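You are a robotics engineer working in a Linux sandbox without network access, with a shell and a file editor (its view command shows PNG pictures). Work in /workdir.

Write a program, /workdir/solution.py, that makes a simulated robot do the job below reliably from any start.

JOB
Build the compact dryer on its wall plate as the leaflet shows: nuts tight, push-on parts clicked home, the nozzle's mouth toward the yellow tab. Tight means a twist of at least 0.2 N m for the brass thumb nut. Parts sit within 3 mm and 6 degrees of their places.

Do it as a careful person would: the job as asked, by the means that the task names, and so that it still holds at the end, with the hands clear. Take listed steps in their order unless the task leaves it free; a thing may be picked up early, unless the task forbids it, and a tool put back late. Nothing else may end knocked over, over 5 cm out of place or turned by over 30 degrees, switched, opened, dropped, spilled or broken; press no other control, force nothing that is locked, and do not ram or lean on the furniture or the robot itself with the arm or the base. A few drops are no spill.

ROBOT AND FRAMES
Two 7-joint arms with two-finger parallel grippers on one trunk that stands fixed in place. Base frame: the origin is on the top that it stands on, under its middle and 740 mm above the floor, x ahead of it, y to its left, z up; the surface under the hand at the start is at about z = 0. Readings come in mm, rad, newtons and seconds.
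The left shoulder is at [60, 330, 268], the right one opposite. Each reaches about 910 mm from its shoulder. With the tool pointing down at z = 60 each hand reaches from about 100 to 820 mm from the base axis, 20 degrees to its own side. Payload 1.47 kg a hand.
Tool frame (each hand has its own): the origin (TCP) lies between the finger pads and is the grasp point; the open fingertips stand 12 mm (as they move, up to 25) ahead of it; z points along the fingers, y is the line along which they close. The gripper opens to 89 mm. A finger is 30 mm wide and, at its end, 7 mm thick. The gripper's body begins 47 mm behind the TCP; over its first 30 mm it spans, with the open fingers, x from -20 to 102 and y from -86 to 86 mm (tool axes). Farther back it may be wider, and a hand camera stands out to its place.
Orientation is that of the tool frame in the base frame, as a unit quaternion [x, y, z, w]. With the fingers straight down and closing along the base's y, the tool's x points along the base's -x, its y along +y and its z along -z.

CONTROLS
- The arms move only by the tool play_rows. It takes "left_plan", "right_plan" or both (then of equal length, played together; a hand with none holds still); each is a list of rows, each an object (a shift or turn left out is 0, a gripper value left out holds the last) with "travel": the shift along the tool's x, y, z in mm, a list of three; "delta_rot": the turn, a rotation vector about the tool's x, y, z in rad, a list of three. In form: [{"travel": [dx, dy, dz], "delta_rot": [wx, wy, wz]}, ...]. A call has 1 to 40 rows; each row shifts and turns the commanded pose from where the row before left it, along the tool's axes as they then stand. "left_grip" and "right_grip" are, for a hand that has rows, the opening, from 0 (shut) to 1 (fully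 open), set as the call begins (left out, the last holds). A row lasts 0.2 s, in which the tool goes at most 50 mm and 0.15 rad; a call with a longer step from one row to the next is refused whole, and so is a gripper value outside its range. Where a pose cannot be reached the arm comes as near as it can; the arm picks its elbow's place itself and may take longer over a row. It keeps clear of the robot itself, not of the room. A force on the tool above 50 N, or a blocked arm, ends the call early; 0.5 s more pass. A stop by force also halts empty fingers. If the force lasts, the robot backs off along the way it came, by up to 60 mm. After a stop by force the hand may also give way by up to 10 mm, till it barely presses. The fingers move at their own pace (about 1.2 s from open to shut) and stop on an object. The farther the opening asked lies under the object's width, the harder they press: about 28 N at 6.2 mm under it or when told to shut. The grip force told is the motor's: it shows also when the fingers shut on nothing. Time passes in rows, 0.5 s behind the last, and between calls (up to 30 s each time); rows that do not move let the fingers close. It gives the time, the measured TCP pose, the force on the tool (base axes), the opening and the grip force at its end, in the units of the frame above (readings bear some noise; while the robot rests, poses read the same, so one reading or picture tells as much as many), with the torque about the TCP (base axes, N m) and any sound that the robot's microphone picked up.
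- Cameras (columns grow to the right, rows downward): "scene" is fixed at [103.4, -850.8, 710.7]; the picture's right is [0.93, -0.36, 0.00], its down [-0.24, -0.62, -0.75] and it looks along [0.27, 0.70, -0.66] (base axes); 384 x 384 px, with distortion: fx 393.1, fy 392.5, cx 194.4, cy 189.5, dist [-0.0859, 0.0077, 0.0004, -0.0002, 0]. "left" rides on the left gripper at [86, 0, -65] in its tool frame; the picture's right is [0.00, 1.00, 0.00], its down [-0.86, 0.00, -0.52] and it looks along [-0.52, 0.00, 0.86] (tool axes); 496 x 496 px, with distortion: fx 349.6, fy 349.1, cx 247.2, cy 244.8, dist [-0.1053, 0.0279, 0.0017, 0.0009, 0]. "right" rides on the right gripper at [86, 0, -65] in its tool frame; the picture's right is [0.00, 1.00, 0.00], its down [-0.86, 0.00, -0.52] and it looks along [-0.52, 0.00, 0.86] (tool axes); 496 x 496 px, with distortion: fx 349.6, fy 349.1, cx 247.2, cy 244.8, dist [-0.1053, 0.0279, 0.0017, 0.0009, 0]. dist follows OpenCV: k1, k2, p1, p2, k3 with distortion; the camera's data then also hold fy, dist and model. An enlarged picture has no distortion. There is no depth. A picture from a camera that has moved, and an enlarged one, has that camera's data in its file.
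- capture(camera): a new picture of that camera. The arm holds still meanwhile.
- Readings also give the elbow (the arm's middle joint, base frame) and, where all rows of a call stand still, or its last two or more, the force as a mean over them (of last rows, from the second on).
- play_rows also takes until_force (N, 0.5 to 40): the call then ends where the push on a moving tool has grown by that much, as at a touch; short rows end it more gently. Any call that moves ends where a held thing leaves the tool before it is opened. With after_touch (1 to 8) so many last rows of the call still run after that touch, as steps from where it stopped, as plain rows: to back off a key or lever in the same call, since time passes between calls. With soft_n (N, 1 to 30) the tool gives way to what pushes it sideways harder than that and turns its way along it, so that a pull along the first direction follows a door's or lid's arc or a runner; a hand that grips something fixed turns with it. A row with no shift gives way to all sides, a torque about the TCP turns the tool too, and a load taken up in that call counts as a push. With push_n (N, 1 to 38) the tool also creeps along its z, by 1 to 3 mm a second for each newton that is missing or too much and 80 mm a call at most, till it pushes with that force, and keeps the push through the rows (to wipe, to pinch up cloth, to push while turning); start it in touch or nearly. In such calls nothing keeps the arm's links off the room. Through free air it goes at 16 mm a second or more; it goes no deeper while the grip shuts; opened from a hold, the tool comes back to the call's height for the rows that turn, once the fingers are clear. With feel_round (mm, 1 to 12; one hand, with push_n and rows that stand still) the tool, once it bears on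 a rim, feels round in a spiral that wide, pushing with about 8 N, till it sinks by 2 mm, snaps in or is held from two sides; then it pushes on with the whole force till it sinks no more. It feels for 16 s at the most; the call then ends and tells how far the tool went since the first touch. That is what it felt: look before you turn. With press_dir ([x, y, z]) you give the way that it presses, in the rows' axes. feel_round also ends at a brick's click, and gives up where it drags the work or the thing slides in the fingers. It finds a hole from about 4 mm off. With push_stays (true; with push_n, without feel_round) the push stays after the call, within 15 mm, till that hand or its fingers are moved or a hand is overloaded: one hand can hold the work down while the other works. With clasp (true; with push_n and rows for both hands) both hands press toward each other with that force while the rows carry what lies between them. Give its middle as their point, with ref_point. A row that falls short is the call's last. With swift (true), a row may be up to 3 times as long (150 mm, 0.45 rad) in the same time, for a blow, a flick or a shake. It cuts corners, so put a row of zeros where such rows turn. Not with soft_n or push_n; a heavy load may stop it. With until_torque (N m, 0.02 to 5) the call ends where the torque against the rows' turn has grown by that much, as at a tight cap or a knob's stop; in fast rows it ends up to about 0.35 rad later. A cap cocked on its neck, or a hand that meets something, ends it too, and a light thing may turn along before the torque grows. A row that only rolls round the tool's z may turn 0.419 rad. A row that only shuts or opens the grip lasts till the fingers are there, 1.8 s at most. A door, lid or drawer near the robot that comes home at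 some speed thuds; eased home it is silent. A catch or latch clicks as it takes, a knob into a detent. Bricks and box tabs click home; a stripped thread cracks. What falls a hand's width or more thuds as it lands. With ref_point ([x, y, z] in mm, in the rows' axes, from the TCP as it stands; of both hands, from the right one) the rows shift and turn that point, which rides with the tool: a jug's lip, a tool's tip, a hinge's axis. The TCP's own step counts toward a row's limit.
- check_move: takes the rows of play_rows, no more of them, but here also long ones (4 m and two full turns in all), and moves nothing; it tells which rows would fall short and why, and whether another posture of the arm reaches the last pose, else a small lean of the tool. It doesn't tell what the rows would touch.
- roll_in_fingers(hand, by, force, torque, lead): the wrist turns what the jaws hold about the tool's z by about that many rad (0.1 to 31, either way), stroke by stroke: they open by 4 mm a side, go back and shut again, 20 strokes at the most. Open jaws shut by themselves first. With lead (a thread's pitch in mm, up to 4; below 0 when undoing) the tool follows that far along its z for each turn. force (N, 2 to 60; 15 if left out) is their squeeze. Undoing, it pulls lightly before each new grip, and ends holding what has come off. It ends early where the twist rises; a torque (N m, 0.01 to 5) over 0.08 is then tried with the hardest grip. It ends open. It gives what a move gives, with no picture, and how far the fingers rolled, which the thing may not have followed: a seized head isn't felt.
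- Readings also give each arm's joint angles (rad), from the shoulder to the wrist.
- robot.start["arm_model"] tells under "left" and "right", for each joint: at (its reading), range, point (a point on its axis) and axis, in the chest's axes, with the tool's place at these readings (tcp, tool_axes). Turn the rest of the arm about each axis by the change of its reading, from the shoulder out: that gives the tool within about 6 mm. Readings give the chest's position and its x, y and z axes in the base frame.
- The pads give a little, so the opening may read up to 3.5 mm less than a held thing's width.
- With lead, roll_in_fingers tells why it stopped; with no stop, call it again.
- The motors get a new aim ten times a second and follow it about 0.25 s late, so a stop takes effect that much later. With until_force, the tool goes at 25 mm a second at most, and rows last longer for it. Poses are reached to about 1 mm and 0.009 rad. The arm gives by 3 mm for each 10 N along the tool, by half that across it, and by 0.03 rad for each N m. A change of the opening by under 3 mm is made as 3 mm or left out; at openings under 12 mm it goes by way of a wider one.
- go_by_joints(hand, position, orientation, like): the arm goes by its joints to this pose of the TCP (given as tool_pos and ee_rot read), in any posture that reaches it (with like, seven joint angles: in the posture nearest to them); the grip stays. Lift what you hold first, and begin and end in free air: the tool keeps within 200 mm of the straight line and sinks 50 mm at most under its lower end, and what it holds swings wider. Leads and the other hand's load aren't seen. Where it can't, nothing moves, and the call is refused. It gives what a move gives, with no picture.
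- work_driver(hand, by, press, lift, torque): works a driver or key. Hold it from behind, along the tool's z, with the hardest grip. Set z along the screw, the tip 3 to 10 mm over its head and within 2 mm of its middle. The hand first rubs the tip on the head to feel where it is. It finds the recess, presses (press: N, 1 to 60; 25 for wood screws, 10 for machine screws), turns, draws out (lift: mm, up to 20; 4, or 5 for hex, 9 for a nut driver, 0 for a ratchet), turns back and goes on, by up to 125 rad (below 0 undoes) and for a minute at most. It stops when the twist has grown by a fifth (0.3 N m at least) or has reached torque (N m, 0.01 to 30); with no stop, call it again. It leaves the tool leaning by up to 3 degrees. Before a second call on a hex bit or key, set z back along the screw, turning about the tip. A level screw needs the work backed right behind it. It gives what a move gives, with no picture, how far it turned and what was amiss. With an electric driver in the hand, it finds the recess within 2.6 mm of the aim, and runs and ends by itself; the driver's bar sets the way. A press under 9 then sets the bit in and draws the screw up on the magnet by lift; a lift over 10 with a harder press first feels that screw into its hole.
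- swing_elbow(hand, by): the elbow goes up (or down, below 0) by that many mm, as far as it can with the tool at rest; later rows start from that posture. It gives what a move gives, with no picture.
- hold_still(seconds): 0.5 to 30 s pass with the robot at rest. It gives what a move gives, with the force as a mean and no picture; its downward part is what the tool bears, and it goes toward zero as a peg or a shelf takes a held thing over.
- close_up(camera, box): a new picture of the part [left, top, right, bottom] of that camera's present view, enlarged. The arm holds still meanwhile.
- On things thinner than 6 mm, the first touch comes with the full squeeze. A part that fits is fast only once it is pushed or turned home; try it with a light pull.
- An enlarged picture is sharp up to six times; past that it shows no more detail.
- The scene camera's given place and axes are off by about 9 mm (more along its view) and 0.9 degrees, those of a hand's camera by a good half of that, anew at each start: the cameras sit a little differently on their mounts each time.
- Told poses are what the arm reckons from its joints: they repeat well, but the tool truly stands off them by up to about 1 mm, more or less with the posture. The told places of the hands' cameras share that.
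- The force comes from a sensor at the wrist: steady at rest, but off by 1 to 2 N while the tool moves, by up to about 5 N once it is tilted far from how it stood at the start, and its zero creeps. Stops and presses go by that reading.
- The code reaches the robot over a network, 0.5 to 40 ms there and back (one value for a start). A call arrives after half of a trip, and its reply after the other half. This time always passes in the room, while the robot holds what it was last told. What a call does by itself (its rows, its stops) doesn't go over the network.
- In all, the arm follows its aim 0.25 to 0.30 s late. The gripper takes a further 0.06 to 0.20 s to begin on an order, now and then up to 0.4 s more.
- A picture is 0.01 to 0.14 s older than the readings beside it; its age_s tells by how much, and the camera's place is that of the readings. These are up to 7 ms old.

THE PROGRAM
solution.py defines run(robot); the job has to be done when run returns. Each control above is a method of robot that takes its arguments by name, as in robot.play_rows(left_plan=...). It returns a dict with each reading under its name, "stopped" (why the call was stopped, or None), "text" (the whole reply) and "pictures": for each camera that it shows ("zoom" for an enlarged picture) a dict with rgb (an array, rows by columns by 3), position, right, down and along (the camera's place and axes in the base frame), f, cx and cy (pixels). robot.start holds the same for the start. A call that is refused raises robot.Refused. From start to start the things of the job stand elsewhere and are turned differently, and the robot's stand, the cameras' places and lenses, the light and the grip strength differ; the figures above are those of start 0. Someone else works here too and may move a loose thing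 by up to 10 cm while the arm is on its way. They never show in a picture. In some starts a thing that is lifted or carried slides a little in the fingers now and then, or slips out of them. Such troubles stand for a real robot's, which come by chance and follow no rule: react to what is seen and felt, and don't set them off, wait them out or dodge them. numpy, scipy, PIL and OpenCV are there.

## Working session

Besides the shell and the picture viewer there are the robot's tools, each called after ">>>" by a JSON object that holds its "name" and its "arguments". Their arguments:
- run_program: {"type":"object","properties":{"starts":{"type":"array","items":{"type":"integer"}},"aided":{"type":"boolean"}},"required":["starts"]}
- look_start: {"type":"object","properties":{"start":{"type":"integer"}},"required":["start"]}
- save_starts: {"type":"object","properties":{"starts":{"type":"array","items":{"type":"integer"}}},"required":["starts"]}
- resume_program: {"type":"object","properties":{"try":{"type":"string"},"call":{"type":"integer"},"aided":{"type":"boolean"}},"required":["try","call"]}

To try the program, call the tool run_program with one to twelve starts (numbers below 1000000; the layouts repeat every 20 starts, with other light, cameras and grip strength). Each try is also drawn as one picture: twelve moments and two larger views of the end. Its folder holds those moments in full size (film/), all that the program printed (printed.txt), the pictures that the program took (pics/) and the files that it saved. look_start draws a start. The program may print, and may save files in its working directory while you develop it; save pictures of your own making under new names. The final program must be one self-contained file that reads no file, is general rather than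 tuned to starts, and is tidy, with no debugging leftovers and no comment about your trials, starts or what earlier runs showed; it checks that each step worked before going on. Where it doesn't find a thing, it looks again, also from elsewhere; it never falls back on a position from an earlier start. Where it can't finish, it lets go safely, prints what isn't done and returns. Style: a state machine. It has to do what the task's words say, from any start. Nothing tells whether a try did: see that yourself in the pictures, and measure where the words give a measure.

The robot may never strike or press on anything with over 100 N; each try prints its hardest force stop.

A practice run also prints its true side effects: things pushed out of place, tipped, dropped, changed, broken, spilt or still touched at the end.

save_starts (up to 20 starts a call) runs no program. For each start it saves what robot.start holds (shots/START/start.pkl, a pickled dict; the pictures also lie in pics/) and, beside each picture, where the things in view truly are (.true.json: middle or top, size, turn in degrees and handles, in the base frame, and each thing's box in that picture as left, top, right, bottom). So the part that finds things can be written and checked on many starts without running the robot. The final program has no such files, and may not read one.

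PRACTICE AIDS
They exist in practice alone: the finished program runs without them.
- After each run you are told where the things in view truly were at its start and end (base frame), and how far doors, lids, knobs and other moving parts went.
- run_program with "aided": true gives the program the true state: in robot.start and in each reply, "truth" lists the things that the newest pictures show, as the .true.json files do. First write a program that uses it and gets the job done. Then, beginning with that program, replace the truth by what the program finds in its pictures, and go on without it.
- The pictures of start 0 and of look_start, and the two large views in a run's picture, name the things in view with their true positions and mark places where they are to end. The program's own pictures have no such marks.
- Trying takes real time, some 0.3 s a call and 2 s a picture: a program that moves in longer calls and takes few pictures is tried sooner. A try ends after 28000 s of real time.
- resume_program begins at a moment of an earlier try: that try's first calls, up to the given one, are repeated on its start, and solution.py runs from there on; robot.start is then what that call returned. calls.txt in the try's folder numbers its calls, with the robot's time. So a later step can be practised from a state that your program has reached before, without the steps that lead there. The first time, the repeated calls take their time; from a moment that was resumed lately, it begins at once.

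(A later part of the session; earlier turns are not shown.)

```bash
cd /workdir; sed -n 1,330p src/h_job.py
```

```text
# ---------------------------------------------------------------------------
# What is known of the table, and how the hands look at it
# ---------------------------------------------------------------------------

SURVEY_HEIGHT = 520
SURVEY_SPOTS = [(340, 165), (340, -165), (340, 495), (340, -495), (200, 0), (500, 330), (500, -330), (480, 0),
                (220, 560), (220, -560), (480, 600), (480, -600), (230, 200), (230, -200)]
# How far the station reaches to each side of the plate, and how far from its target a hunt looks.
STATION_LEFT, STATION_RIGHT = 460, 550
CLOSE_HUNT, WIDE_HUNT = 20, 125


class Workplace:
    """The two arms, of which one works while the other waits aside, and the things on the table."""

    def __init__(self, robot):
        self.arms = [Arm(robot, side) for side in ("left", "right")]
        self.body = Thing("robot", robot_shape([arm.chain.base for arm in self.arms]))
        self.body.pose = np.eye(4)
        self.plate, self.leaflet = Assembly("wall plate", plate_shape()), Thing("leaflet", leaflet_shape())
        self.parts = dryer_parts()
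        self.bare = set()
        self.plate_seen_by = None

    def things(self, *ignored):
        return [(thing.shape, thing.pose) for thing in (self.body, self.plate, self.leaflet, *self.parts)
                if thing.pose is not None and thing not in ignored]

    def room(self, *ignored):
        return Room(self.things(*ignored))

    def missing(self, surety=0.0):
        """The loose parts whose place isn't known, or not that surely."""
        return [part for part in self.parts if not part.fitted and (part.pose is None or part.surety < surety)]

    def free_spots(self, part):
        """Bare spots of the table within easy reach, those with the most room for the part first."""
        room, middle, rated = self.room(part), self.plate.pose[:3, 3], []
        distances = cv2.distanceTransform(np.uint8(room.heights(2) < 2), cv2.DIST_L2, 3)
        for cell in self.bare:
            spot = np.array([*cell, 0.0])
            reach = min(np.linalg.norm(spot[:2] - arm.chain.base) for arm in self.arms)
            if 170 < spot[0] < 480 and reach > 255 and np.linalg.norm(spot - middle) < 400:
                space = distances[tuple((spot[:2] - Room.CORNER).astype(int))]
                rated.append((min(space, 130) - 0.1 * np.linalg.norm(spot - middle), space, spot))
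        spots = []
        for _, space, spot in sorted(rated, key=lambda entry: -entry[0]):
            if space > 50 and len(spots) < 10 and all(np.linalg.norm(spot - other) > 60 for other in spots):
                spots.append(spot)
        return spots

    def travel(self, arm, goal, room, then=()):
        """Bring an empty hand to the goal, the other one out of its way first. Tells whether that could be done."""
        if self.arm.cramped():
            self.arm.unwind()
        poses = arm.route(arm.aim, goal, room)
        if poses is None:
            return False
        if arm is not self.arm and not self.arm.parked:
            self.park()
        self.arm = arm
        return arm.travel(poses, then)

    def park(self):
        arm = self.arm
        if not self.travel(arm, arm.chain.aside, self.room()) or abs(arm.joints[2]) > 1 or arm.cramped():
            arm.unwind()
        arm.parked = True

    def visit(self, target, distance, slant, rolls=(0, 60, -60, 120, -120)):
        """Bring a hand's camera to look at the target. Tells whether that could be done."""
        target, room = np.asarray(target, float), self.room()
        effort = {arm: np.linalg.norm(target[:2] - arm.chain.base) - 120 * (arm is self.arm) for arm in self.arms}
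        for arm, roll in itertools.product(sorted(self.arms, key=effort.get), rolls):
            facing = heading(target[:2] - arm.chain.base) + 180 + roll
            if self.travel(arm, viewpoint(target, distance, slant, facing), room):
                if arm.width < FULL_OPENING - 5:
                    arm.grip(FULL_OPENING)
                return True
        return False

    def overview(self):
        """A wide picture from the working hand, and its colours."""
        view = self.arm.look()
        if view.wood is None:
            view.wood = self.arm.wood = wood_colour(view)
        return view, colour_map(view)

    def close_look(self, thing, pose, margin=10):
        corners = place(pose, thing.shape.corners())
        around = brick(*zip(corners.min(0) - margin, corners.max(0) + margin))
        return self.arm.look(around, self.things(thing))

    def note_bare_table(self, view, labels):
        cells = np.array([(x, y, 0) for x in range(100, 600, 20) for y in range(-800, 801, 20)])
        pixels = view.project(cells)
        cells, pixels = cells[view.contains(pixels)], pixels[view.contains(pixels)].astype(int)
        space = cv2.distanceTransform(np.uint8(labels == 0), cv2.DIST_L2, 3)[pixels[:, 1], pixels[:, 0]]
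        self.bare.update((x, y) for x, y, _ in cells[space * view.eye[2] / view.focal > 35])

    def forget_moved_parts(self, view, labels):
        """Give up the places of the parts that should be in the picture, but where it shows bare table."""
        for part in self.parts:
            if part.pose is not None and view.contains(view.project(part.middle()), 20):
                outline = silhouette(view, [(part.shape, part.pose)])
                if np.mean(labels[outline] == 0) > 0.8:
                    log("moved?", part.name)  #DEV
                    part.last_seen, part.pose = part.middle(), None

    def look_for_parts(self, strictly):
        """Take a wide picture, and try the missing parts, resting as usual, on each patch that nothing accounts for.

        Returns the patches that are left, each as a part that it may be and its place.
        """
        view, labels = self.overview()
        self.note_bare_table(view, labels)
        self.forget_moved_parts(view, labels)
        left = []
        for spot in spots(view, labels, self.things()):
            middle = view.on_level(spot.pixel, 0.4 * min(spot.girth, 140)) * (1, 1, 0)
            likely = [part for part in self.missing(CERTAIN) if 0.5 < spot.girth / part.girth < 1.65
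                      and spot.share(part.colours) > 0.6 and spot.share(part.colours[:1]) > 0.15]
            on_station = middle[0] > 0 and -STATION_RIGHT < middle[1] - self.plate.pose[1, 3] < STATION_LEFT
            if likely and spot.stands_alone and np.linalg.norm(middle - self.plate.pose[:3, 3]) < 700:
                size = max(part.size for part in likely) * 0.7 + 10
                close = self.arm.look(middle + brick((-size, size), (-size, size), (0, 40)), self.things())
                fits = []
                for part in sorted(likely, key=lambda part: part.pose is not None):
                    pose, agreed = locate(part.shape, [close], part.rests, middle)
                    fits.append((part.belief(close, pose, agreed), pose, part))
                    show("rec", close, [(part.shape, pose)])  #DEV
                belief, pose, part = best_first(fits)[0]
                needed = PLAUSIBLE if on_station and not strictly else CERTAIN
                if belief > (needed if part.pose is None else max(needed, part.surety)):
                    part.pose, part.surety = pose, belief
                elif on_station:
                    left += [(part, middle + 25 * Z, CLOSE_HUNT) for part in likely]
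        return left

    def hiding_places(self):
        """For each lost part, the places near where it was last seen at which other things might hide it."""
        middle = place(self.plate.pose, 25 * Z)
        for part in self.missing():
            if part.last_seen is not None:
                distance = np.linalg.norm((part.last_seen - middle)[:2])
                if distance < 280:
                    yield part, middle, WIDE_HUNT
                if distance > 120:
                    yield part, part.last_seen * (1, 1, 0) + 25 * Z, WIDE_HUNT

    def look_round(self, target, box, distance):
        """Pictures of the box from above and from the two sides from which the least of the target is hidden."""
        def hidden(roll):
            facing = heading(target[:2] - self.arm.chain.base) + 180 + roll
            eye = (viewpoint(target, distance, 24, facing) @ CAMERA)[:3, 3]
            points = target + 8 * BALL + 6 * Z
            return sum(shape.hides(place(invert(pose), points), place(invert(pose), eye)).sum()
                       for shape, pose in self.things())

        views, rolls = [], [0, 60, -60, 120, -120]
        for slant in (0, 24, 24):
            if self.visit(target, distance, slant, rolls):
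                views.append(self.arm.look(box, self.things()))
            taken = self.arm.chain.describe(self.arm.pose)[3] if slant else np.inf
            rolls = sorted((roll for roll in range(-135, 136, 15) if abs(roll - taken) > 70),
                           key=lambda roll: hidden(roll) + abs(abs(roll) - 75) / 30)
        return views

    def hunt(self, part, target, spread):
        """Look for a part that may lie any way within spread of the target; a wide hunt leads to a close one."""
        wide = spread > CLOSE_HUNT
        reach = spread + part.size / 2
        heights = np.arange(25, self.plate.shape.corners()[:, 2].max() + part.size / 2, 55) if wide else target[2:]
        middles = [np.r_[target[:2], height] for height in heights]
        box = brick(*zip(target[:2] - reach, target[:2] + reach), (heights[0] - 25, heights[-1] + 10))
        views = self.look_round(np.mean(middles, axis=0), box, 260 + spread)
        if len(views) < 2:
            return
        if wide and np.linalg.norm((target - self.plate.pose[:3, 3])[:2]) < 50 and not part.hides_plate:
            self.sight_plate(views)
        views = [view.searched_for(coloured(colour_map(view), part.colours), self.things()) for view in views]
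        keep_hunt(self, part, views, middles, spread)  #DEV
        pose, merit = locate_anyhow(part, views, middles, spread)
        log("hunted", part.name, merit, place(pose, part.centre), pose[:3, 2], part.at_rest(pose))  #DEV
        for view in views: show("hunt", view, [(part.shape, pose)])  #DEV
        if wide and merit > 0.4:
            self.hunt(part, place(pose, part.centre), CLOSE_HUNT)
        elif merit > 0.62:
            part.pose = fit(part.shape, views, part.nearest_rest(pose))[0] if part.at_rest(pose) else pose

    def sight_plate(self, views, in_front=()):
        """Find the plate again, with all that is fitted on it, in these pictures (the widest one first)."""
        plate = self.plate
        for view in views:
            view.blockers[1:] = [*in_front, *self.things(plate, self.body, self.leaflet)]
        plate.pose = shift(z=-plate.pose[2, 3]) @ plate.pose
        pose, agreed = track(plate.shape, views, plate.pose, 4, NEARBY)
        if agreed < 0.5:
            guesses = [plate.pose @ turn(Z, yaw) for yaw in range(-10, 11)]
            ranked = best_first(scan(plate.shape, views[0], guesses, 1.2, 25))
            fits = [track(plate.shape, views, guess, 4, 2 * NEARBY) for _, guess in ranked[:3]]
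            pose, agreed = max([(pose, agreed), *fits], key=lambda entry: entry[1])
        if agreed < 0.7:
            pose, agreed = settle(plate.shape, views, (pose, agreed), NEARBY)
        log("base", agreed, (pose - plate.pose)[:3, 3], heading(pose[:3, 0]), pose[:3, 3])  #DEV
        for view in views: show("base", view, [(plate.shape, pose)])  #DEV
        self.plate_seen_by = self.arm if agreed > 0.42 else None
        if self.plate_seen_by is None:
            raise Setback("the plate is not where it was")
        plate.pose = pose


# ---------------------------------------------------------------------------
# The job, as a state machine: each state is a method that returns the next state
# ---------------------------------------------------------------------------

PATIENCE = 40
# Roll from the arm's own heading, slant and distance.
CALIBRATION_VIEWS = [(0, 10, 400), (-60, 34, 290), (-130, 18, 270), (60, 36, 340), (130, 22, 280), (90, 20, 260),
                     (-90, 20, 300), (30, 30, 280)]
NUT_TORQUE, NUT_PITCH = 0.3, 1.0
# A push-on part that is this near to its place is in its socket, resting on the catch.
CATCH = 6.5


class Job(Workplace):
    def __init__(self, robot):
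        super().__init__(robot)
        self.part, self.transfer, self.held = None, None, None
        self.failed_picks, self.uncalibrated = [], list(self.arms)
        self.patience, self.trouble = PATIENCE, None

    def run(self):
        """Each pick and each setback costs patience, and each fitted part restores it."""
        state = self.start
        while state:
            log("STATE", state.__name__, self.part and self.part.name)  #DEV
            try:
                state = state()
            except Setback as setback:
                log("SETBACK", setback)  #DEV
                self.patience, self.trouble = self.patience - 2, setback
                state = self.recover if self.patience > -8 else self.report

    def belief_needed(self):
        """After a few setbacks with one part, a poorer picture of it has to do."""
        return PLAUSIBLE if self.patience > PATIENCE - 12 else DOUBTFUL

    # -- getting to know the table

    def start(self):
        for arm in self.arms:
            arm.rise(380)
        for arm in reversed(self.arms):
            arm.unwind()
        return self.find_plate

    def find_plate(self):
        plate = self.plate
        for spot in ([] if plate.pose is None else [plate.pose[:2, 3]]) + SURVEY_SPOTS:
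            if self.visit((*spot, 0), SURVEY_HEIGHT, 0):
                view, labels = self.overview()
                for patch in spots(view, labels, self.things(plate)):
                    if 120 < patch.girth < 260:
                        pose, agreed = locate(plate.shape, [view], [(np.eye(4), 360)], view.on_level(patch.pixel, 0))
                        log("plate", agreed, pose[:3, 3])  #DEV
                        if agreed > 0.48 and view.contains(view.project(pose[:3, 3]), 60):
                            plate.pose, self.plate_seen_by = pose, self.arm
                            return self.find_leaflet if self.leaflet.pose is None else self.calibrate_cameras
        raise Setback("the plate was not found")

    def find_leaflet(self):
        """The leaflet stands behind the plate; it is the one thing tall enough to be in a hand's way."""
        leaflet = self.leaflet
        leaflet.pose = behind = self.plate.pose @ shift(x=180)
        for aside in (0, 120, -120):
            if self.visit(place(behind, (-130, aside, 0)), SURVEY_HEIGHT, 0):
                view = self.arm.look()
                guesses = [behind @ turn(Z, yaw) for yaw in range(-12, 13)]
                pose = max(scan(leaflet.shape, view, guesses, 3.0, 110), key=lambda entry: entry[0])[1]
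                pose = fit(leaflet.shape, [view], pose, reaches=(8, 5, 3))[0]
                agreed = Match(view, leaflet.shape, pose, 5).weights.mean()
                log("leaflet", agreed, place(pose, leaflet.centre), heading(pose[:3, 0]))  #DEV
                show("leaf", view, [(leaflet.shape, pose)])  #DEV
                if agreed > 0.6:
                    leaflet.pose = pose
                    break
        return self.calibrate_cameras

    def calibrate_cameras(self):
        """Find how each hand's camera sits on its mount, from a few views of the plate."""
        middle = place(self.plate.pose, (0, 0, 20))
        around = place(self.plate.pose, brick((-108, 108), (-108, 108), (0, 30)))
        for arm in sorted(self.uncalibrated, key=lambda arm: arm is not self.arm):
            views, room = [], self.room()
            for roll, slant, distance in CALIBRATION_VIEWS:
                facing = heading(middle[:2] - arm.chain.base) + 180 + roll
                if len(views) < 5 and self.travel(arm, viewpoint(middle, distance, slant, facing), room):
                    views.append(arm.look(around))
                    if arm.wood is None:
                        self.overview()
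            if len(views) < 3:
                raise Setback(f"the {arm.side} hand can't see the plate from enough sides")
            pose, mount = calibrate(self.plate.shape, views, self.plate.pose)
            log("calibrated", arm.side, [round(agreement(self.plate.shape, [view], pose), 2) for view in views], pose[:3, 3], heading(pose[:3, 0]), mount[:3, 3], np.degrees(rotvec_of(mount)))  #DEV
            if min(agreement(self.plate.shape, [view], pose) for view in views) < 0.4:
                self.plate_seen_by = None
                raise Setback("the views of the plate don't agree")
            self.plate.pose, arm.mount = pose, mount
            self.uncalibrated.remove(arm)
        return self.survey

    def survey(self):
        """Look over the table till every part is found: first where a lost one was last seen, then everywhere."""
        if self.plate_seen_by is None:
            return self.find_plate
        if self.uncalibrated:
            return self.calibrate_cameras
        last_seen = [part.last_seen[:2] for part in self.missing() if part.last_seen is not None]
        nearest_first = sorted(SURVEY_SPOTS[:4], key=lambda spot: -spot[1] * self.arm.chain.base[1])
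        slant, roll = (0, 0) if self.patience > PATIENCE - 8 else (15, 60 - 40 * (self.patience % 4))
        strictly, hunted = bool(last_seen) or self.patience < PATIENCE - 1, []
        for spot in last_seen + nearest_first + SURVEY_SPOTS[4:]:
            sought = self.missing(CERTAIN if tuple(spot) in nearest_first else 0)
            if sought and self.visit((*spot, 0), SURVEY_HEIGHT, slant, (roll, 0, 60, -60, 120, -120)):
                for part, target, spread in [*self.look_for_parts(strictly), *self.hiding_places()]:
                    again = any(other is part and np.linalg.norm(target - there) < 30 for other, there in hunted)
                    if strictly and part.pose is None and not again and len(hunted) < 8:
```

```bash
cd /workdir; sed -n 331,643p src/h_job.py
```

```text
                        hunted.append((part, target))
                        self.hunt(part, target, spread)
        for part in self.parts:
            part.surety = 1.0
        if self.patience == PATIENCE: log("missing", [part.name for part in self.missing()]); checkpoint(self)  #DEV
        return self.choose

    # -- taking a part

    def choose(self):
        """Bring a hand over the next part of the leaflet, or over a part that is in the way of that one."""
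        self.transfer, self.patience = None, self.patience - 1
        due, *later = [part for part in self.parts if not part.fitted] or [None]
        if due is None or self.patience < 0:
            return self.finish
        self.part = due
        if due.pose is None:
            raise Setback(f"the {due.name} was not found")
        near = sorted((np.linalg.norm(place(part.pose, part.skin) - due.middle(), axis=1).min(), index)
                      for index, part in enumerate(later) if part.pose is not None)
        for part in [due] + [later[index] for distance, index in near if distance < NEAR]:
            planner = Planner(self.arms, part, self.plate.pose @ due.seat, self.room(part), self.free_spots(part))
            transfers = planner.transfers() if part is due else planner.clearings(due.middle())
            for transfer in itertools.islice(transfers, 60):
                if self.approach(transfer, planner.room):
                    self.part, self.transfer = part, transfer
                    self.failed_picks.append((transfer.arm, part.pose @ transfer.grip))
                    log("transfer", part.name, transfer.arm.side, transfer.final, transfer.width, transfer.opening, "pick", transfer.arm.chain.describe(part.pose @ transfer.grip), "put", transfer.arm.chain.describe(transfer.goal @ transfer.grip), transfer.goal[:3, 3])  #DEV
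                    return self.inspect
        if not self.failed_picks:
            raise Setback(f"no hand reaches the {due.name}")
        self.failed_picks.clear()
        return self.choose

    def approach(self, transfer, room):
        """Bring the hand over the part, if the whole transfer can be done. Tells whether it can."""
        arm, part = transfer.arm, transfer.part
        pick, put = part.pose @ transfer.grip, transfer.goal @ transfer.grip
        if any(arm is other and np.all(np.less(gap(pick, pose), (10, 25))) for other, pose in self.failed_picks):
            return False
        onward = transfer.planned_route(part.pose, room)
        if onward is None:
            return False
        if transfer.final and part.hides_plate and self.plate_seen_by is not arm:
            if not self.travel(arm, shift(z=HOVER) @ put, self.room()):
                return False
            self.sight_plate([arm.look()])
        return self.travel(arm, pick @ shift(z=-HOVER), self.room(), then=[[pick], onward, [put]])

    def inspect(self):
        """See that the part is still there and lies as was thought, and just where."""
        part, before = self.part, self.part.pose
        view = self.close_look(part, before, 15)
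        pose, agreed = track(part.shape, [view], before, 5, ON_TABLE if part.at_rest(before) else ASKEW)
        if part.at_rest(before):
            fresh, fresh_agreed = locate(part.shape, [view], part.rests, part.middle() * (1, 1, 0))
            log("inspect evidence", evidence(part.shape, [view], pose), evidence(part.shape, [view], fresh), gap(pose, fresh))  #DEV
            if evidence(part.shape, [view], fresh) > evidence(part.shape, [view], pose) + 3:
                pose, agreed = fresh, fresh_agreed
        pose = part.nearest_alike(pose, before)
        distance, angle = gap(pose, before)
        log("inspect", distance, angle)  #DEV
        as_thought = distance < 8 and angle < 8
        agreed = max(agreed, fit(part.shape, [view], pose, NEARBY, (2, 1.2, 0.8))[1])
        show("insp", view, [(part.shape, pose)])  #DEV
        if part.belief(view, pose, agreed) < (self.belief_needed() if as_thought else CERTAIN):
            self.lose_sight()
            raise Setback(f"the {part.name} is not where it was")
        part.pose = pose
        return self.grasp if as_thought else self.choose

    def grasp(self):
        arm, part, transfer = self.arm, self.part, self.transfer
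        tool = part.pose @ transfer.grip
        arm.move(tool @ shift(z=-40), width=transfer.opening)
        met = arm.feel(tool[:3, 3] - arm.aim[:3, 3], 6)
        view = self.close_look(part, part.pose)
        pose, agreed = max(fit(part.shape, [view], part.pose, NEARBY, (3, 2, 1.2, 0.8)),
                           track(part.shape, [view], part.pose, 3, NEARBY), key=lambda entry: entry[1])
        if met or part.belief(view, pose, agreed) < DOUBTFUL:
            show("grasp", view, [(part.shape, pose)])  #DEV
            self.lose_sight()
            raise Setback("the fingers met something on their way down" if met else f"the {part.name} has moved")
        log("grasp off", agreed, (invert(arm.pose) @ pose - invert(transfer.grip))[:3, 3])  #DEV
        transfer.origin, pose = part.pose, part.nearest_alike(pose, part.pose)
        arm.grip(max(transfer.width - 12, 0))
        if not self.holding():
            self.lose_sight()
            raise Setback(f"the fingers did not close on the {part.name}")
        self.held, part.pose = part.squared_up(invert(arm.pose) @ pose, invert(transfer.grip), transfer.width), None
        return self.try_pull if transfer.final and gap(pose, transfer.goal)[0] < 8 else self.carry

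    def holding(self):
        return -5 < self.arm.width - self.transfer.width < 2.5

    def lose_sight(self):
        self.part.last_seen, self.part.pose = self.part.middle(), None

    def try_pull(self):
        """Lift a part off the plate gently; if it is fast there already, it stays."""
        low = self.arm.aim
        if self.arm.feel(6 * Z, 5, stride=1) and self.holding():
            self.arm.move(low)
            self.part.fast = True
            return self.tighten if self.part.thread else self.release
        return self.carry

    # -- carrying it

    def carry(self):
        arm, room = self.arm, self.room()
        for lowest in (0, 2, 4):
            if arm.travel(self.transfer.carrying(arm.aim, self.held, room, ALL_LEVELS[lowest:])):
                return self.align if self.transfer.final else self.set_down
        raise Setback(f"there is no way to carry the {self.part.name}")

    def measure_hold(self):
        """See how the part sits in the fingers; returns the picture and how well it bears that out."""
        arm, part = self.arm, self.part
        if not self.holding():
            raise Setback(f"the {part.name} has slipped out of the fingers")
        view = self.close_look(part, arm.pose @ self.held, 14)
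        del view.blockers[1:]
        held, agreed = part.in_fingers(view, arm.pose, self.held)
        show("hold", view, [(part.shape, arm.pose @ held)])  #DEV
        if agreed > DOUBTFUL * part.clarity:
            self.held = held
        return view, agreed / part.clarity

    def set_down(self):
        arm, part, transfer = self.arm, self.part, self.transfer
        self.measure_hold()
        arm.move(shift(z=10) @ transfer.goal @ invert(self.held))
        arm.feel(-20 * Z, 2.5, stride=1.5)
        arm.grip(transfer.width + 16)
        part.pose, self.held = part.nearest_rest(transfer.goal), None
        arm.move(arm.pose @ shift(z=-HOVER))
        return self.survey

    # -- fitting it

    def sight_seat(self, views, in_front=()):
        """Find the plate again; the part's goal follows it."""
        seat = invert(self.plate.pose) @ self.transfer.goal
        self.sight_plate(views, in_front)
        self.transfer.goal = self.plate.pose @ seat

    def align(self):
        """See the held part and what it goes on in the same pictures, and bring it right over its seat."""
        arm, part, transfer = self.arm, self.part, self.transfer
        for _ in range(4):
            view, belief = self.measure_hold()
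            if belief < self.belief_needed():
                raise Setback(f"it can't be seen how the {part.name} sits in the fingers")
            if not part.hides_plate:
                self.sight_seat([arm.look(), view], [(part.shape, arm.pose @ self.held)])
            goal = shift(z=part.entry + 4) @ transfer.goal @ invert(self.held)
            distance, angle = gap(goal, arm.pose)
            arm.move(goal)
            if distance < 3 and angle < 2:
                break
        if part.name in OFFSET: arm.move(shift(*OFFSET[part.name]) @ goal)  #DEV
        return self.insert

    def height_over_seat(self):
        return (self.arm.pose @ self.held - self.transfer.goal)[2, 3]

    def insert(self):
        """Lower the part till it touches; where it stops short, feel round in widening circles."""
        arm, part, transfer = self.arm, self.part, self.transfer
        above, arm.heard_snap = arm.aim, False
        for radius in (0, 0.8, 1.6, 2.4, 3.2):
            if radius:
                arm.wiggle(radius, 6)
            arm.feel(-(self.height_over_seat() + 3) * Z, 4, stride=2)
            log("touch", radius, self.height_over_seat(), arm.force, (arm.pose - above)[:2, 3])  #DEV
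            if not self.holding():
                raise Setback(f"the {part.name} has slipped out of the fingers")
            if self.height_over_seat() < part.thread + (CATCH if part.click and radius else 2.8):
                return self.tighten if part.thread else self.push
        arm.move(shift(z=(above - arm.pose)[2, 3] + 4) @ arm.pose, stride=10)
        transfer.tries += 1
        if transfer.tries > 1 or part.hides_plate:
            self.plate_seen_by = None
            raise Setback(f"the {part.name} did not find its seat")
        return self.align

    def push(self):
        self.arm.feel(-(self.height_over_seat() + 9) * Z, 18 if self.part.click else 10, stride=1.5)
        self.part.fast = self.arm.heard_snap
        log("pushed", self.height_over_seat(), self.arm.force)  #DEV
        return self.release

    def tighten(self):
        """Take the nut afresh, with the wrist's axis on the stud's, and run it down till the twist is reached."""
        arm, part, transfer = self.arm, self.part, self.transfer
        upright = frame((arm.pose @ self.held)[:3, 3], transfer.goal[:3, :3])
        arm.grip(transfer.width + 10)
        part.pose, self.held = upright, None
        arm.move(upright @ transfer.grip)
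        for _ in range(5):
            arm.call("roll_in_fingers", hand=arm.side, by=31, force=15, torque=NUT_TORQUE, lead=NUT_PITCH)
            if arm.stopped:
                break
        part.fast = "torque asked" in arm.stopped
        return self.release

    def release(self):
        arm, part, transfer = self.arm, self.part, self.transfer
        arm.grip(transfer.width + 8)
        part.pose, self.held = transfer.goal, None
        arm.move(shift(z=45) @ arm.pose)
        return self.press if part.click and not part.fast else self.verify

    def press(self):
        """Push the part home with the shut fingers on its top."""
        arm, part, transfer = self.arm, self.part, self.transfer
        top = place(transfer.goal, (0, 0, part.click))
        above = frame(top + (fingertip(0) + 20) * Z, (transfer.goal @ transfer.grip)[:3, :3])
        arm.move(above)
        arm.grip(0)
        for force in (33, 40):
            arm.move(shift(z=-14) @ above)
            arm.feel(-24 * Z, force, stride=1.5)
            log("press", force, arm.pose[2, 3] - fingertip(0) - top[2])  #DEV
            if arm.heard_snap:
                break
        part.fast = arm.heard_snap
        arm.move(shift(z=10) @ above)
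        return self.verify

    def verify(self):
        """The part is fitted if it has clicked or taken the twist where it should, and is seen in its seat."""
        arm, part, transfer = self.arm, self.part, self.transfer
        arm.grip(FULL_OPENING)
        view = arm.look()
        if not part.hides_plate:
            self.sight_seat([view])
        view.blockers[1:] = self.things(part)
        pose, agreed = fit(part.shape, [view], transfer.goal, SEATED, (2.5, 1.6, 1.2, 0.8))
        loose, better = max((fit(part.shape, [view], shift(z=height) @ transfer.goal, ANYHOW, (5, 3, 2, 1.2, 0.8))
                             for height in (0, part.entry / 2, part.entry)), key=lambda entry: entry[1])
        log("verify", agreed, (pose - transfer.goal)[:3, 3], np.degrees(rotvec_of(pose @ invert(transfer.goal))), "loose", better, (loose - transfer.goal)[:3, 3], np.degrees(rotvec_of(loose @ invert(transfer.goal))), part.fast)  #DEV
        show("ver", view, [(part.shape, pose)])  #DEV
        if better > agreed + 0.15:
            pose, agreed = loose, better
        to_centre = shift(*part.centre)
        distance, angle = gap(part.nearest_alike(pose, transfer.goal) @ to_centre, transfer.goal @ to_centre)
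        seen_home = agreed > 0.35 and distance < 3.5 and angle < 8
        if not (part.fast if part.click else seen_home and (part.fast or not part.thread)):
            part.last_seen, part.pose = part.middle(), pose if agreed > 0.35 else None
            raise Setback(f"the {part.name} is not home")
        part.pose, part.fitted = None, True
        self.plate.take_in(part)
        self.patience, self.failed_picks = PATIENCE, []
        checkpoint(self)  #DEV
        return self.choose

    # -- when something went wrong, and the end

    def recover(self):
        """Get clear of whatever is near the fingers; a part that is still held goes back on the table."""
        arm, part = self.arm, self.part
        if self.held is not None:
            arm.grip(max(self.transfer.width - 12, 0))
            if self.holding():
                return self.put_back
            part.last_seen, self.held = place(arm.pose @ self.held, part.centre), None
            self.failed_picks.pop()
        return self.back_off

    def put_back(self):
        arm, part, transfer = self.arm, self.part, self.transfer
        here, room = arm.pose @ self.held, self.room()
        if gap(here, transfer.origin)[0] > 5 and self.patience > -4:
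            rest = part.resting(frame(axes=part.nearest_rest(here)[:3, :3]))
            goals = [shift(*spot) @ rest for spot in self.free_spots(part)]
            transfer.final = False
            for transfer.goal in [transfer.origin] + goals if part.at_rest(transfer.origin) else goals:
                if arm.travel(transfer.carrying(arm.aim, self.held, room)):
                    return self.set_down
        arm.feel(-(place(here, part.skin)[:, 2].min() + 5) * Z, 2.5)
        part.last_seen, self.held = place(arm.pose @ self.held, part.centre), None
        return self.back_off

    def back_off(self):
        """Draw the hand back the way that it points, or else up, or else up and toward its own side."""
        arm = self.arm
        if self.transfer is not None and arm.width < self.transfer.width + 6:
            arm.grip(max(arm.width, self.transfer.width) + 8)
        upright = arm.chain.compose(arm.chain.describe(arm.pose) * (1, 1, 1, 1, 0, 0) + (0, 0, 120, 0, 0, 0))
        outward = shift(60, arm.chain.base[1] / 4) @ upright
        for goal in (arm.pose @ shift(z=-HOVER), shift(z=HOVER) @ arm.pose, upright, outward):
            if arm.pose[2, 3] < 250 and arm.can_follow([straight(arm.pose, goal)]):
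                arm.play(rows_through(arm.pose, straight(arm.pose, goal)))
                break
        return self.survey if self.patience > 0 else self.finish

    def finish(self):
        if not self.arm.parked:
            self.park()
        return self.report

    def report(self):
        undone = [part.name for part in self.parts if not part.fitted]
        print(f"Not fitted: {', '.join(undone)} ({self.trouble})." if undone else "The dryer is built.")


def run(robot):
    robot = Spy(robot)  #DEV
    job = Job(robot)
    resume(job)  #DEV
    job.run()
```

```bash
cd /workdir; cat src/b_things.py | sed -n 1,241p; cat dev/ck.py dev/drop.py
```

```text
# ---------------------------------------------------------------------------
# The things. Each has its origin under its middle, z up, and x away from the yellow tab once it is fitted.
# ---------------------------------------------------------------------------

PLATE_TOP = 4.0
STUDS = ((36, -32), (36, 76))
POST_TOP, STUD_TOP = 66.6, 82.0


def plate_shape():
    shape = Shape(3.0)
    shape.prism([rectangle(184, 204, z) for z in (0, PLATE_TOP)])
    shape.prism([rectangle(16, 60, z, (-100, 0)) for z in (0, PLATE_TOP - 0.4)])
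    for at, outer, inner, top in (((-48, 0), 24.5, 21, 18), ((36, 22), 26.9, 24, 19.9), ((-12, -66), 17, 14.2, 21.9)):
        shape.lathe([(outer, PLATE_TOP), (outer, top)], at, bore=inner)
        shape.ring(inner, PLATE_TOP, at)
        shape.ring(inner + 0.6, top - 0.6, at)
    for at, length, width, top in (((48, -68), 43, 35, 16), ((-60, -60), 23, 39, 14), ((-50, 62), 33, 21, 16)):
        hole = [rectangle(length - 5.8, width - 5.8, z, at) for z in (PLATE_TOP, top + 1)]
        shape.prism([rectangle(length, width, z, at) for z in (PLATE_TOP, top)], np.vstack(hole))
        shape.loop(hole[0])
    for at in STUDS:
        shape.lathe([(6, PLATE_TOP), (6, POST_TOP)], at)
        shape.lathe([(3, POST_TOP), (3, STUD_TOP - 1), (2, STUD_TOP)], at, rings=[2])
    for side in (-1, 1):
        shape.solids.append(Solid(brick((80 * side, 84 * side), (-39, 51), (PLATE_TOP, 18))))
        shape.solids.append(Solid(brick((-29, 15), (90 * side, 94 * side), (PLATE_TOP, 18))))
    return shape


def block_shape(length, width, height):
    shape = Shape(1.5)
    shape.prism([rectangle(length - inset, width - inset, z) for inset, z in ((2.4, 0), (0, 2), (0, height))])
    return shape


def panel(x, ys, zs):
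    return np.array([[x, ys[i], zs[j]] for i, j in ((0, 0), (1, 0), (1, 1), (0, 1))], float)


def fuse_shape():
    shape = block_shape(26, 14, 32)
    shape.loop(rectangle(18, 6.2, 32.1))
    return shape


def terminal_shape():
    shape = block_shape(16, 32, 28)
    for y in (-10, 0, 10):
        shape.ring(3.1, 28.1, (0, y))
    return shape


def timer_shape():
    shape = block_shape(36, 28, 42)
    shape.ring(8, 42.1)
    for x in (-18.1, 18.1):
        shape.loop(panel(x, (-12, 12), (20, 36)))
    return shape


def motor_shape():
    shape = Shape(1.5)
    shape.lathe([(21.5, 0), (23, 1.5), (23, 34.4), (21.5, 35.9)], rings=[1, 2, 3])
    shape.lathe([(6, 35.9), (6, 37.2)], rings=[1])
    shape.lathe([(3, 37.2), (3, 52), (2, 53)], rings=[2])
    for radius, z in ((23, 17.5), (23, 29.5), (18.8, 35.9), (11.1, 35.9)):
        shape.ring(radius, z)
    return shape


def capacitor_shape():
    shape = Shape(1.5)
    shape.lathe([(12.4, 0), (13.5, 1.1), (13.5, 50.9), (12.4, 52)], rings=[1, 2])
    for radius, z in ((13.5, 42), (13.5, 47.9), (10.8, 52.1)):
        shape.ring(radius, z)
    return shape


def fan_shape():
    shape = Shape(1.5)
    shape.lathe([(28, 0), (28, 21.6)], bore=22.4)
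    shape.lathe([(8, 2), (8, 15.6)], rings=[1])
    shape.lathe([(27.5, 0), (27.5, 2.2)], rings=[])
    for radius, z in ((22.4, 21.6), (28, 2.2), (28, 20.2), (3.35, 15.6)):
        shape.ring(radius, z)
    return shape


def housing_shape():
    shape = Shape(1.8)
    shape.lathe([(34.45, 0), (34.45, 44.4), (33, 45.8)], rings=[0, 1])
    shape.lathe([(20.5, 46), (20.5, 58.8), (19.5, 59.8)], bore=17, rings=[0, 1])
    shape.ring(17.05, 59.8)
    shape.prism([rectangle(28, 29.7, z, (-43, -17.1)) for z in (1, 32.4)])
    for side in (-1, 1):
        shape.lathe([(9.5, 42.3), (9.5, 45.7)], (0, 54 * side), bore=4.1)
        shape.solids.append(Solid(brick((-8, 8), (30 * side, 49 * side), (42.3, 45.9))))
        for z in (42.3, 45.8):
            shape.ring(4.1, z, (0, 54 * side))
            for x in (-8, 8):
                shape.line((x, 35 * side, z), (x, 48 * side, z))
    return shape


def nut_shape():
    shape = Shape(1.0)
    shape.lathe([(7.6, 0), (7.6, 8.9)], rings=[0])
    shape.lathe([(12.4, 8.9), (12.4, 18.8), (11.5, 19.8)], rings=[0, 2])
    shape.ring(3.4, 19.8)
    return shape


def heater_shape():
    shape = Shape(1.5)
    shape.lathe([(18.4, 0), (20, 1.6), (20, 78)], rings=[1, 2])
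    shape.ring(20, 16)
    shape.ring(17, 78)
    return shape


def filter_shape():
    shape = Shape(1.5)
    shape.lathe([(26.45, 0), (26.45, 18)])
    for radius in (5, 10, 15, 20):
        shape.ring(radius, 18)
    return shape


COVER_TOP = 96.3
COLLAR, BEZEL = (-48, 0), (-48, 56.7)


def cover_shape():
    shape = Shape(3.0)
    corners = [np.vstack([circle(radius, z, corner[:2], 12) for corner in rectangle(159, 179, 0)])
               for radius, z in ((8, 0), (8, COVER_TOP - 4), (5.5, COVER_TOP - 0.5))]
    shape.solids.append(Solid(np.vstack(corners)))
    for z, inset in ((0, 0), (COVER_TOP - 2.6, 0.65)):
        for side in (-1, 1):
            shape.line((side * (87.5 - inset), -86, z), (side * (87.5 - inset), 86, z))
            shape.line((-76, side * (97.5 - inset), z), (76, side * (97.5 - inset), z))
    for slot in range(7):
        outline = rectangle(2.8, 65.7, COVER_TOP - 0.25, (15.3 + 7 * slot, 22.1))
        for side, shape.spacing in enumerate((0.6, 5.0, 0.6, 5.0)):
            shape.line(outline[side - 4], outline[side - 3])
    shape.spacing = 1.2
    shape.lathe([(22.95, COVER_TOP), (22.95, 110.5), (21.8, 111.8)], COLLAR, bore=18.7, rings=[0, 1])
    shape.lathe([(15.25, COVER_TOP), (15.25, 105.7)], BEZEL, bore=10.5, rings=[1])
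    for radius, z, at in ((18.7, 111.8, COLLAR), (18.6, 96.4, COLLAR), (11.75, 105.7, BEZEL), (10.25, 104.1, BEZEL)):
        shape.ring(radius, z, at)
    return shape


def button_shape():
    shape = Shape(1.0)
    shape.lathe([(9.5, 0), (9.5, 7.9)], rings=[0])
    shape.lathe([(14, 7.9), (14, 16.4), (12, 18.4)])
    return shape


def nozzle_shape():
    shape = Shape(1.5)
    shape.lathe([(27.05, 0), (27.05, 17.4), (26.9, 26), (23, 36.8), (12, 41), (1, 42)], rings=[0, 1, 3])
    shape.ring(25.2, 0)
    shape.solids.append(Solid(brick((-37, -10), (-17.2, 17.2), (20, 35.7))))
    shape.spacing = 1.0
    for z, root in ((36, -17), (19.7, -22)):
        shape.line((-36.4, -15, z), (-36.4, 15, z))
        for y in (-17.15, 17.15):
            shape.line((-35, y, z), (root, y, z))
    for y in (-17.15, 17.15):
        shape.line((-36.6, y, 21), (-36.6, y, 35))
    shape.spacing = 2.0
    for y in range(-12, 13, 6):
        shape.loop(panel(-37.3, (y - 2.1, y + 2.1), (21.7, 34.9)))
    return shape


def leaflet_shape():
    """The leaflet on its stand and the wall behind it, with the origin at the middle of the leaflet's foot."""
    shape = Shape(8.0)
    shape.loop(np.array([[0, -210, 0], [0, 210, 0], [153, 210, 265], [153, -210, 265]], float))
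    for x in range(0, 150, 10):
        shape.solids.append(Solid(brick((x + 3, 195), (-210, 210), (0, min(1.73 * (x + 3), 265)))))
    shape.solids.append(Solid(brick((185, 400), (-1000, 1000), (0, 600))))
    return shape


def robot_shape(bases):
    """The trunk and the upright parts of the arms, in the base frame."""
    shape = Shape()
    shape.solids += [Solid(np.vstack([circle(54, z) for z in (0, 100)])),
                     Solid(brick((-60, 68), (-48, 48), (100, 140))),
                     Solid(brick((-60, 20), (-25, 25), (140, 300)))]
    for base in bases:
        shape.solids += [Solid(np.vstack([circle(66, z, base) for z in (0, 14)])),
                         Solid(np.vstack([circle(58, z, base) for z in (0, 240)]))]
    return shape


def fingertip(width):
    """How far the fingertips stand ahead of the tool's origin at this opening."""
    return np.interp(width, (0, 22, 44.5, 66.3, 88.7), (24.5, 25.2, 23.4, 19.4, 12.2))


def gripper_shape(width):
    """The fingers and the body that they stand on, in the tool's frame."""
    shape, tip, pad = Shape(), fingertip(width), width / 2
    for side in (-1, 1):
        link = [(pad + 3, tip - 42), (pad + 19, tip - 42), (pad + 49, tip - 66), (pad + 44, tip - 84), (20, -90)]
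        shape.solids += [Solid(brick((-15, 15), (side * pad, side * (pad + 7.5)), (tip - 11, tip))),
                         Solid(brick((-15, 15), (side * pad, side * (pad + 15)), (tip - 48, tip - 11))),
                         Solid([(x, side * y, z) for x in (-10, 10) for y, z in link])]
    shape.solids.append(Solid(np.vstack([rectangle(40, 104, -46), rectangle(76, 104, -145)])))
    return shape


def wrist_shape():
    """The camera and the rest of the hand, in the tool's frame."""
    shape, camera = Shape(), [(109, -85), (98, -67), (72, -83), (84, -101)]
    shape.solids += [Solid(np.vstack([circle(40, z, count=10) for z in (-145, -290)])),
                     Solid(brick((-12, 12), (-57, 57), (-180, -152))),
                     Solid(brick((-60, -30), (-18, 18), (-122, -81))), Solid(brick((0, 32), (-52, 52), (-90, -46))),
                     Solid([(x, y, z) for y in (-16, 16) for x, z in camera]),
                     Solid([(x, y, z) for y in (-6, 6) for x, z in ((80, -88), (80, -102), (35, -112), (35, -130))])]
    return shape


def skin(shape, spacing):
    """Points all over the shape's solids, about that far apart."""
    points = []
    for solid in shape.solids:
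        for a, b, c in solid.corners[ConvexHull(solid.corners).simplices]:
            steps = int(max(np.linalg.norm(a - b), np.linalg.norm(b - c), np.linalg.norm(c - a)) / spacing) + 1
            shares = np.array([(i, j, steps - i - j) for i in range(steps + 1) for j in range(steps + 1 - i)]) / steps
            points.append(shares @ (a, b, c))
    points = np.vstack(points)
    return np.vstack([shape.corners(), points[np.unique((points / spacing).round(), axis=0, return_index=True)[1]]])

exec(open('/workdir/dev/data.py').read())
import time
def log(*a): pass
class R:
    Refused=KeyError
    def __init__(s,run): s.start=ld(f'/workdir/runs/{run}/start.pkl')
def from_ck(run,n):
    job=Job(R(run)); st=pickle.load(open(f'/workdir/runs/{run}/ck_{n}.pkl','rb'))
    for t,(p,f,l) in zip([job.plate,job.leaflet,*job.parts],st['things']):
        t.pose=p
        if isinstance(t,Part) and f: t.fitted,t.pose=True,None; job.plate.take_in(t)
    job.bare=st['bare']
    for a in job.arms: a.aim=a.pose=a.chain.aside; a.parked=True
    return job

# ---- practice only: let each part fall once
_align, _carry, _DONE = Job.align, Job.carry, set()
_RNG = [None]
def _rng(job):
    if _RNG[0] is None: _RNG[0] = np.random.default_rng(int(abs(job.plate.pose[1, 3] * 1000)) + SEED)
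    return _RNG[0]
def _drop(job, goal):
    arm = job.arm
    for up in range(0, 120, 8):
        g = shift(z=up) @ goal
        if job.room().clear(place(g, arm.hull(job.transfer.width + 10, place(job.held, job.part.skin))), 4): break
    if not arm.travel(arm.route(arm.aim, g, job.room(), job.transfer.width, place(job.held, job.part.skin))): return
    _DONE.add(job.part); log("DROPPING", job.part.name, place(arm.pose @ job.held, job.part.centre))
    arm.grip(job.transfer.width + 10)
    raise Setback("dropped on purpose")
def align(self):
    r = _rng(self)
    if self.part not in _DONE and self.part.name not in SPARE_PARTS:
        inward = (self.plate.pose - self.transfer.goal)[:3, 3] * (1, 1, 0)
        size = 6 if self.part.hides_plate else 25
        goal = shift(*r.uniform(-size, size, 2), r.uniform(0, 15)) @ self.arm.aim @ turn(Y, r.uniform(-15, 15) * (not self.part.hides_plate))
        if r.random() < ON_TABLE_SHARE:
            spot = self.free_spots(self.part)[0]
            goal = shift(*(spot - goal[:3, 3]) * (1, 1, 0)) @ goal @ turn(Y, r.choice([-30, 30]) * (not self.part.hides_plate))
            goal[2, 3] = 120
        _drop(self, goal)
    return _align(self)
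Job.align = align
SEED, ON_TABLE_SHARE, SPARE_PARTS = 1, 0.15, []
```

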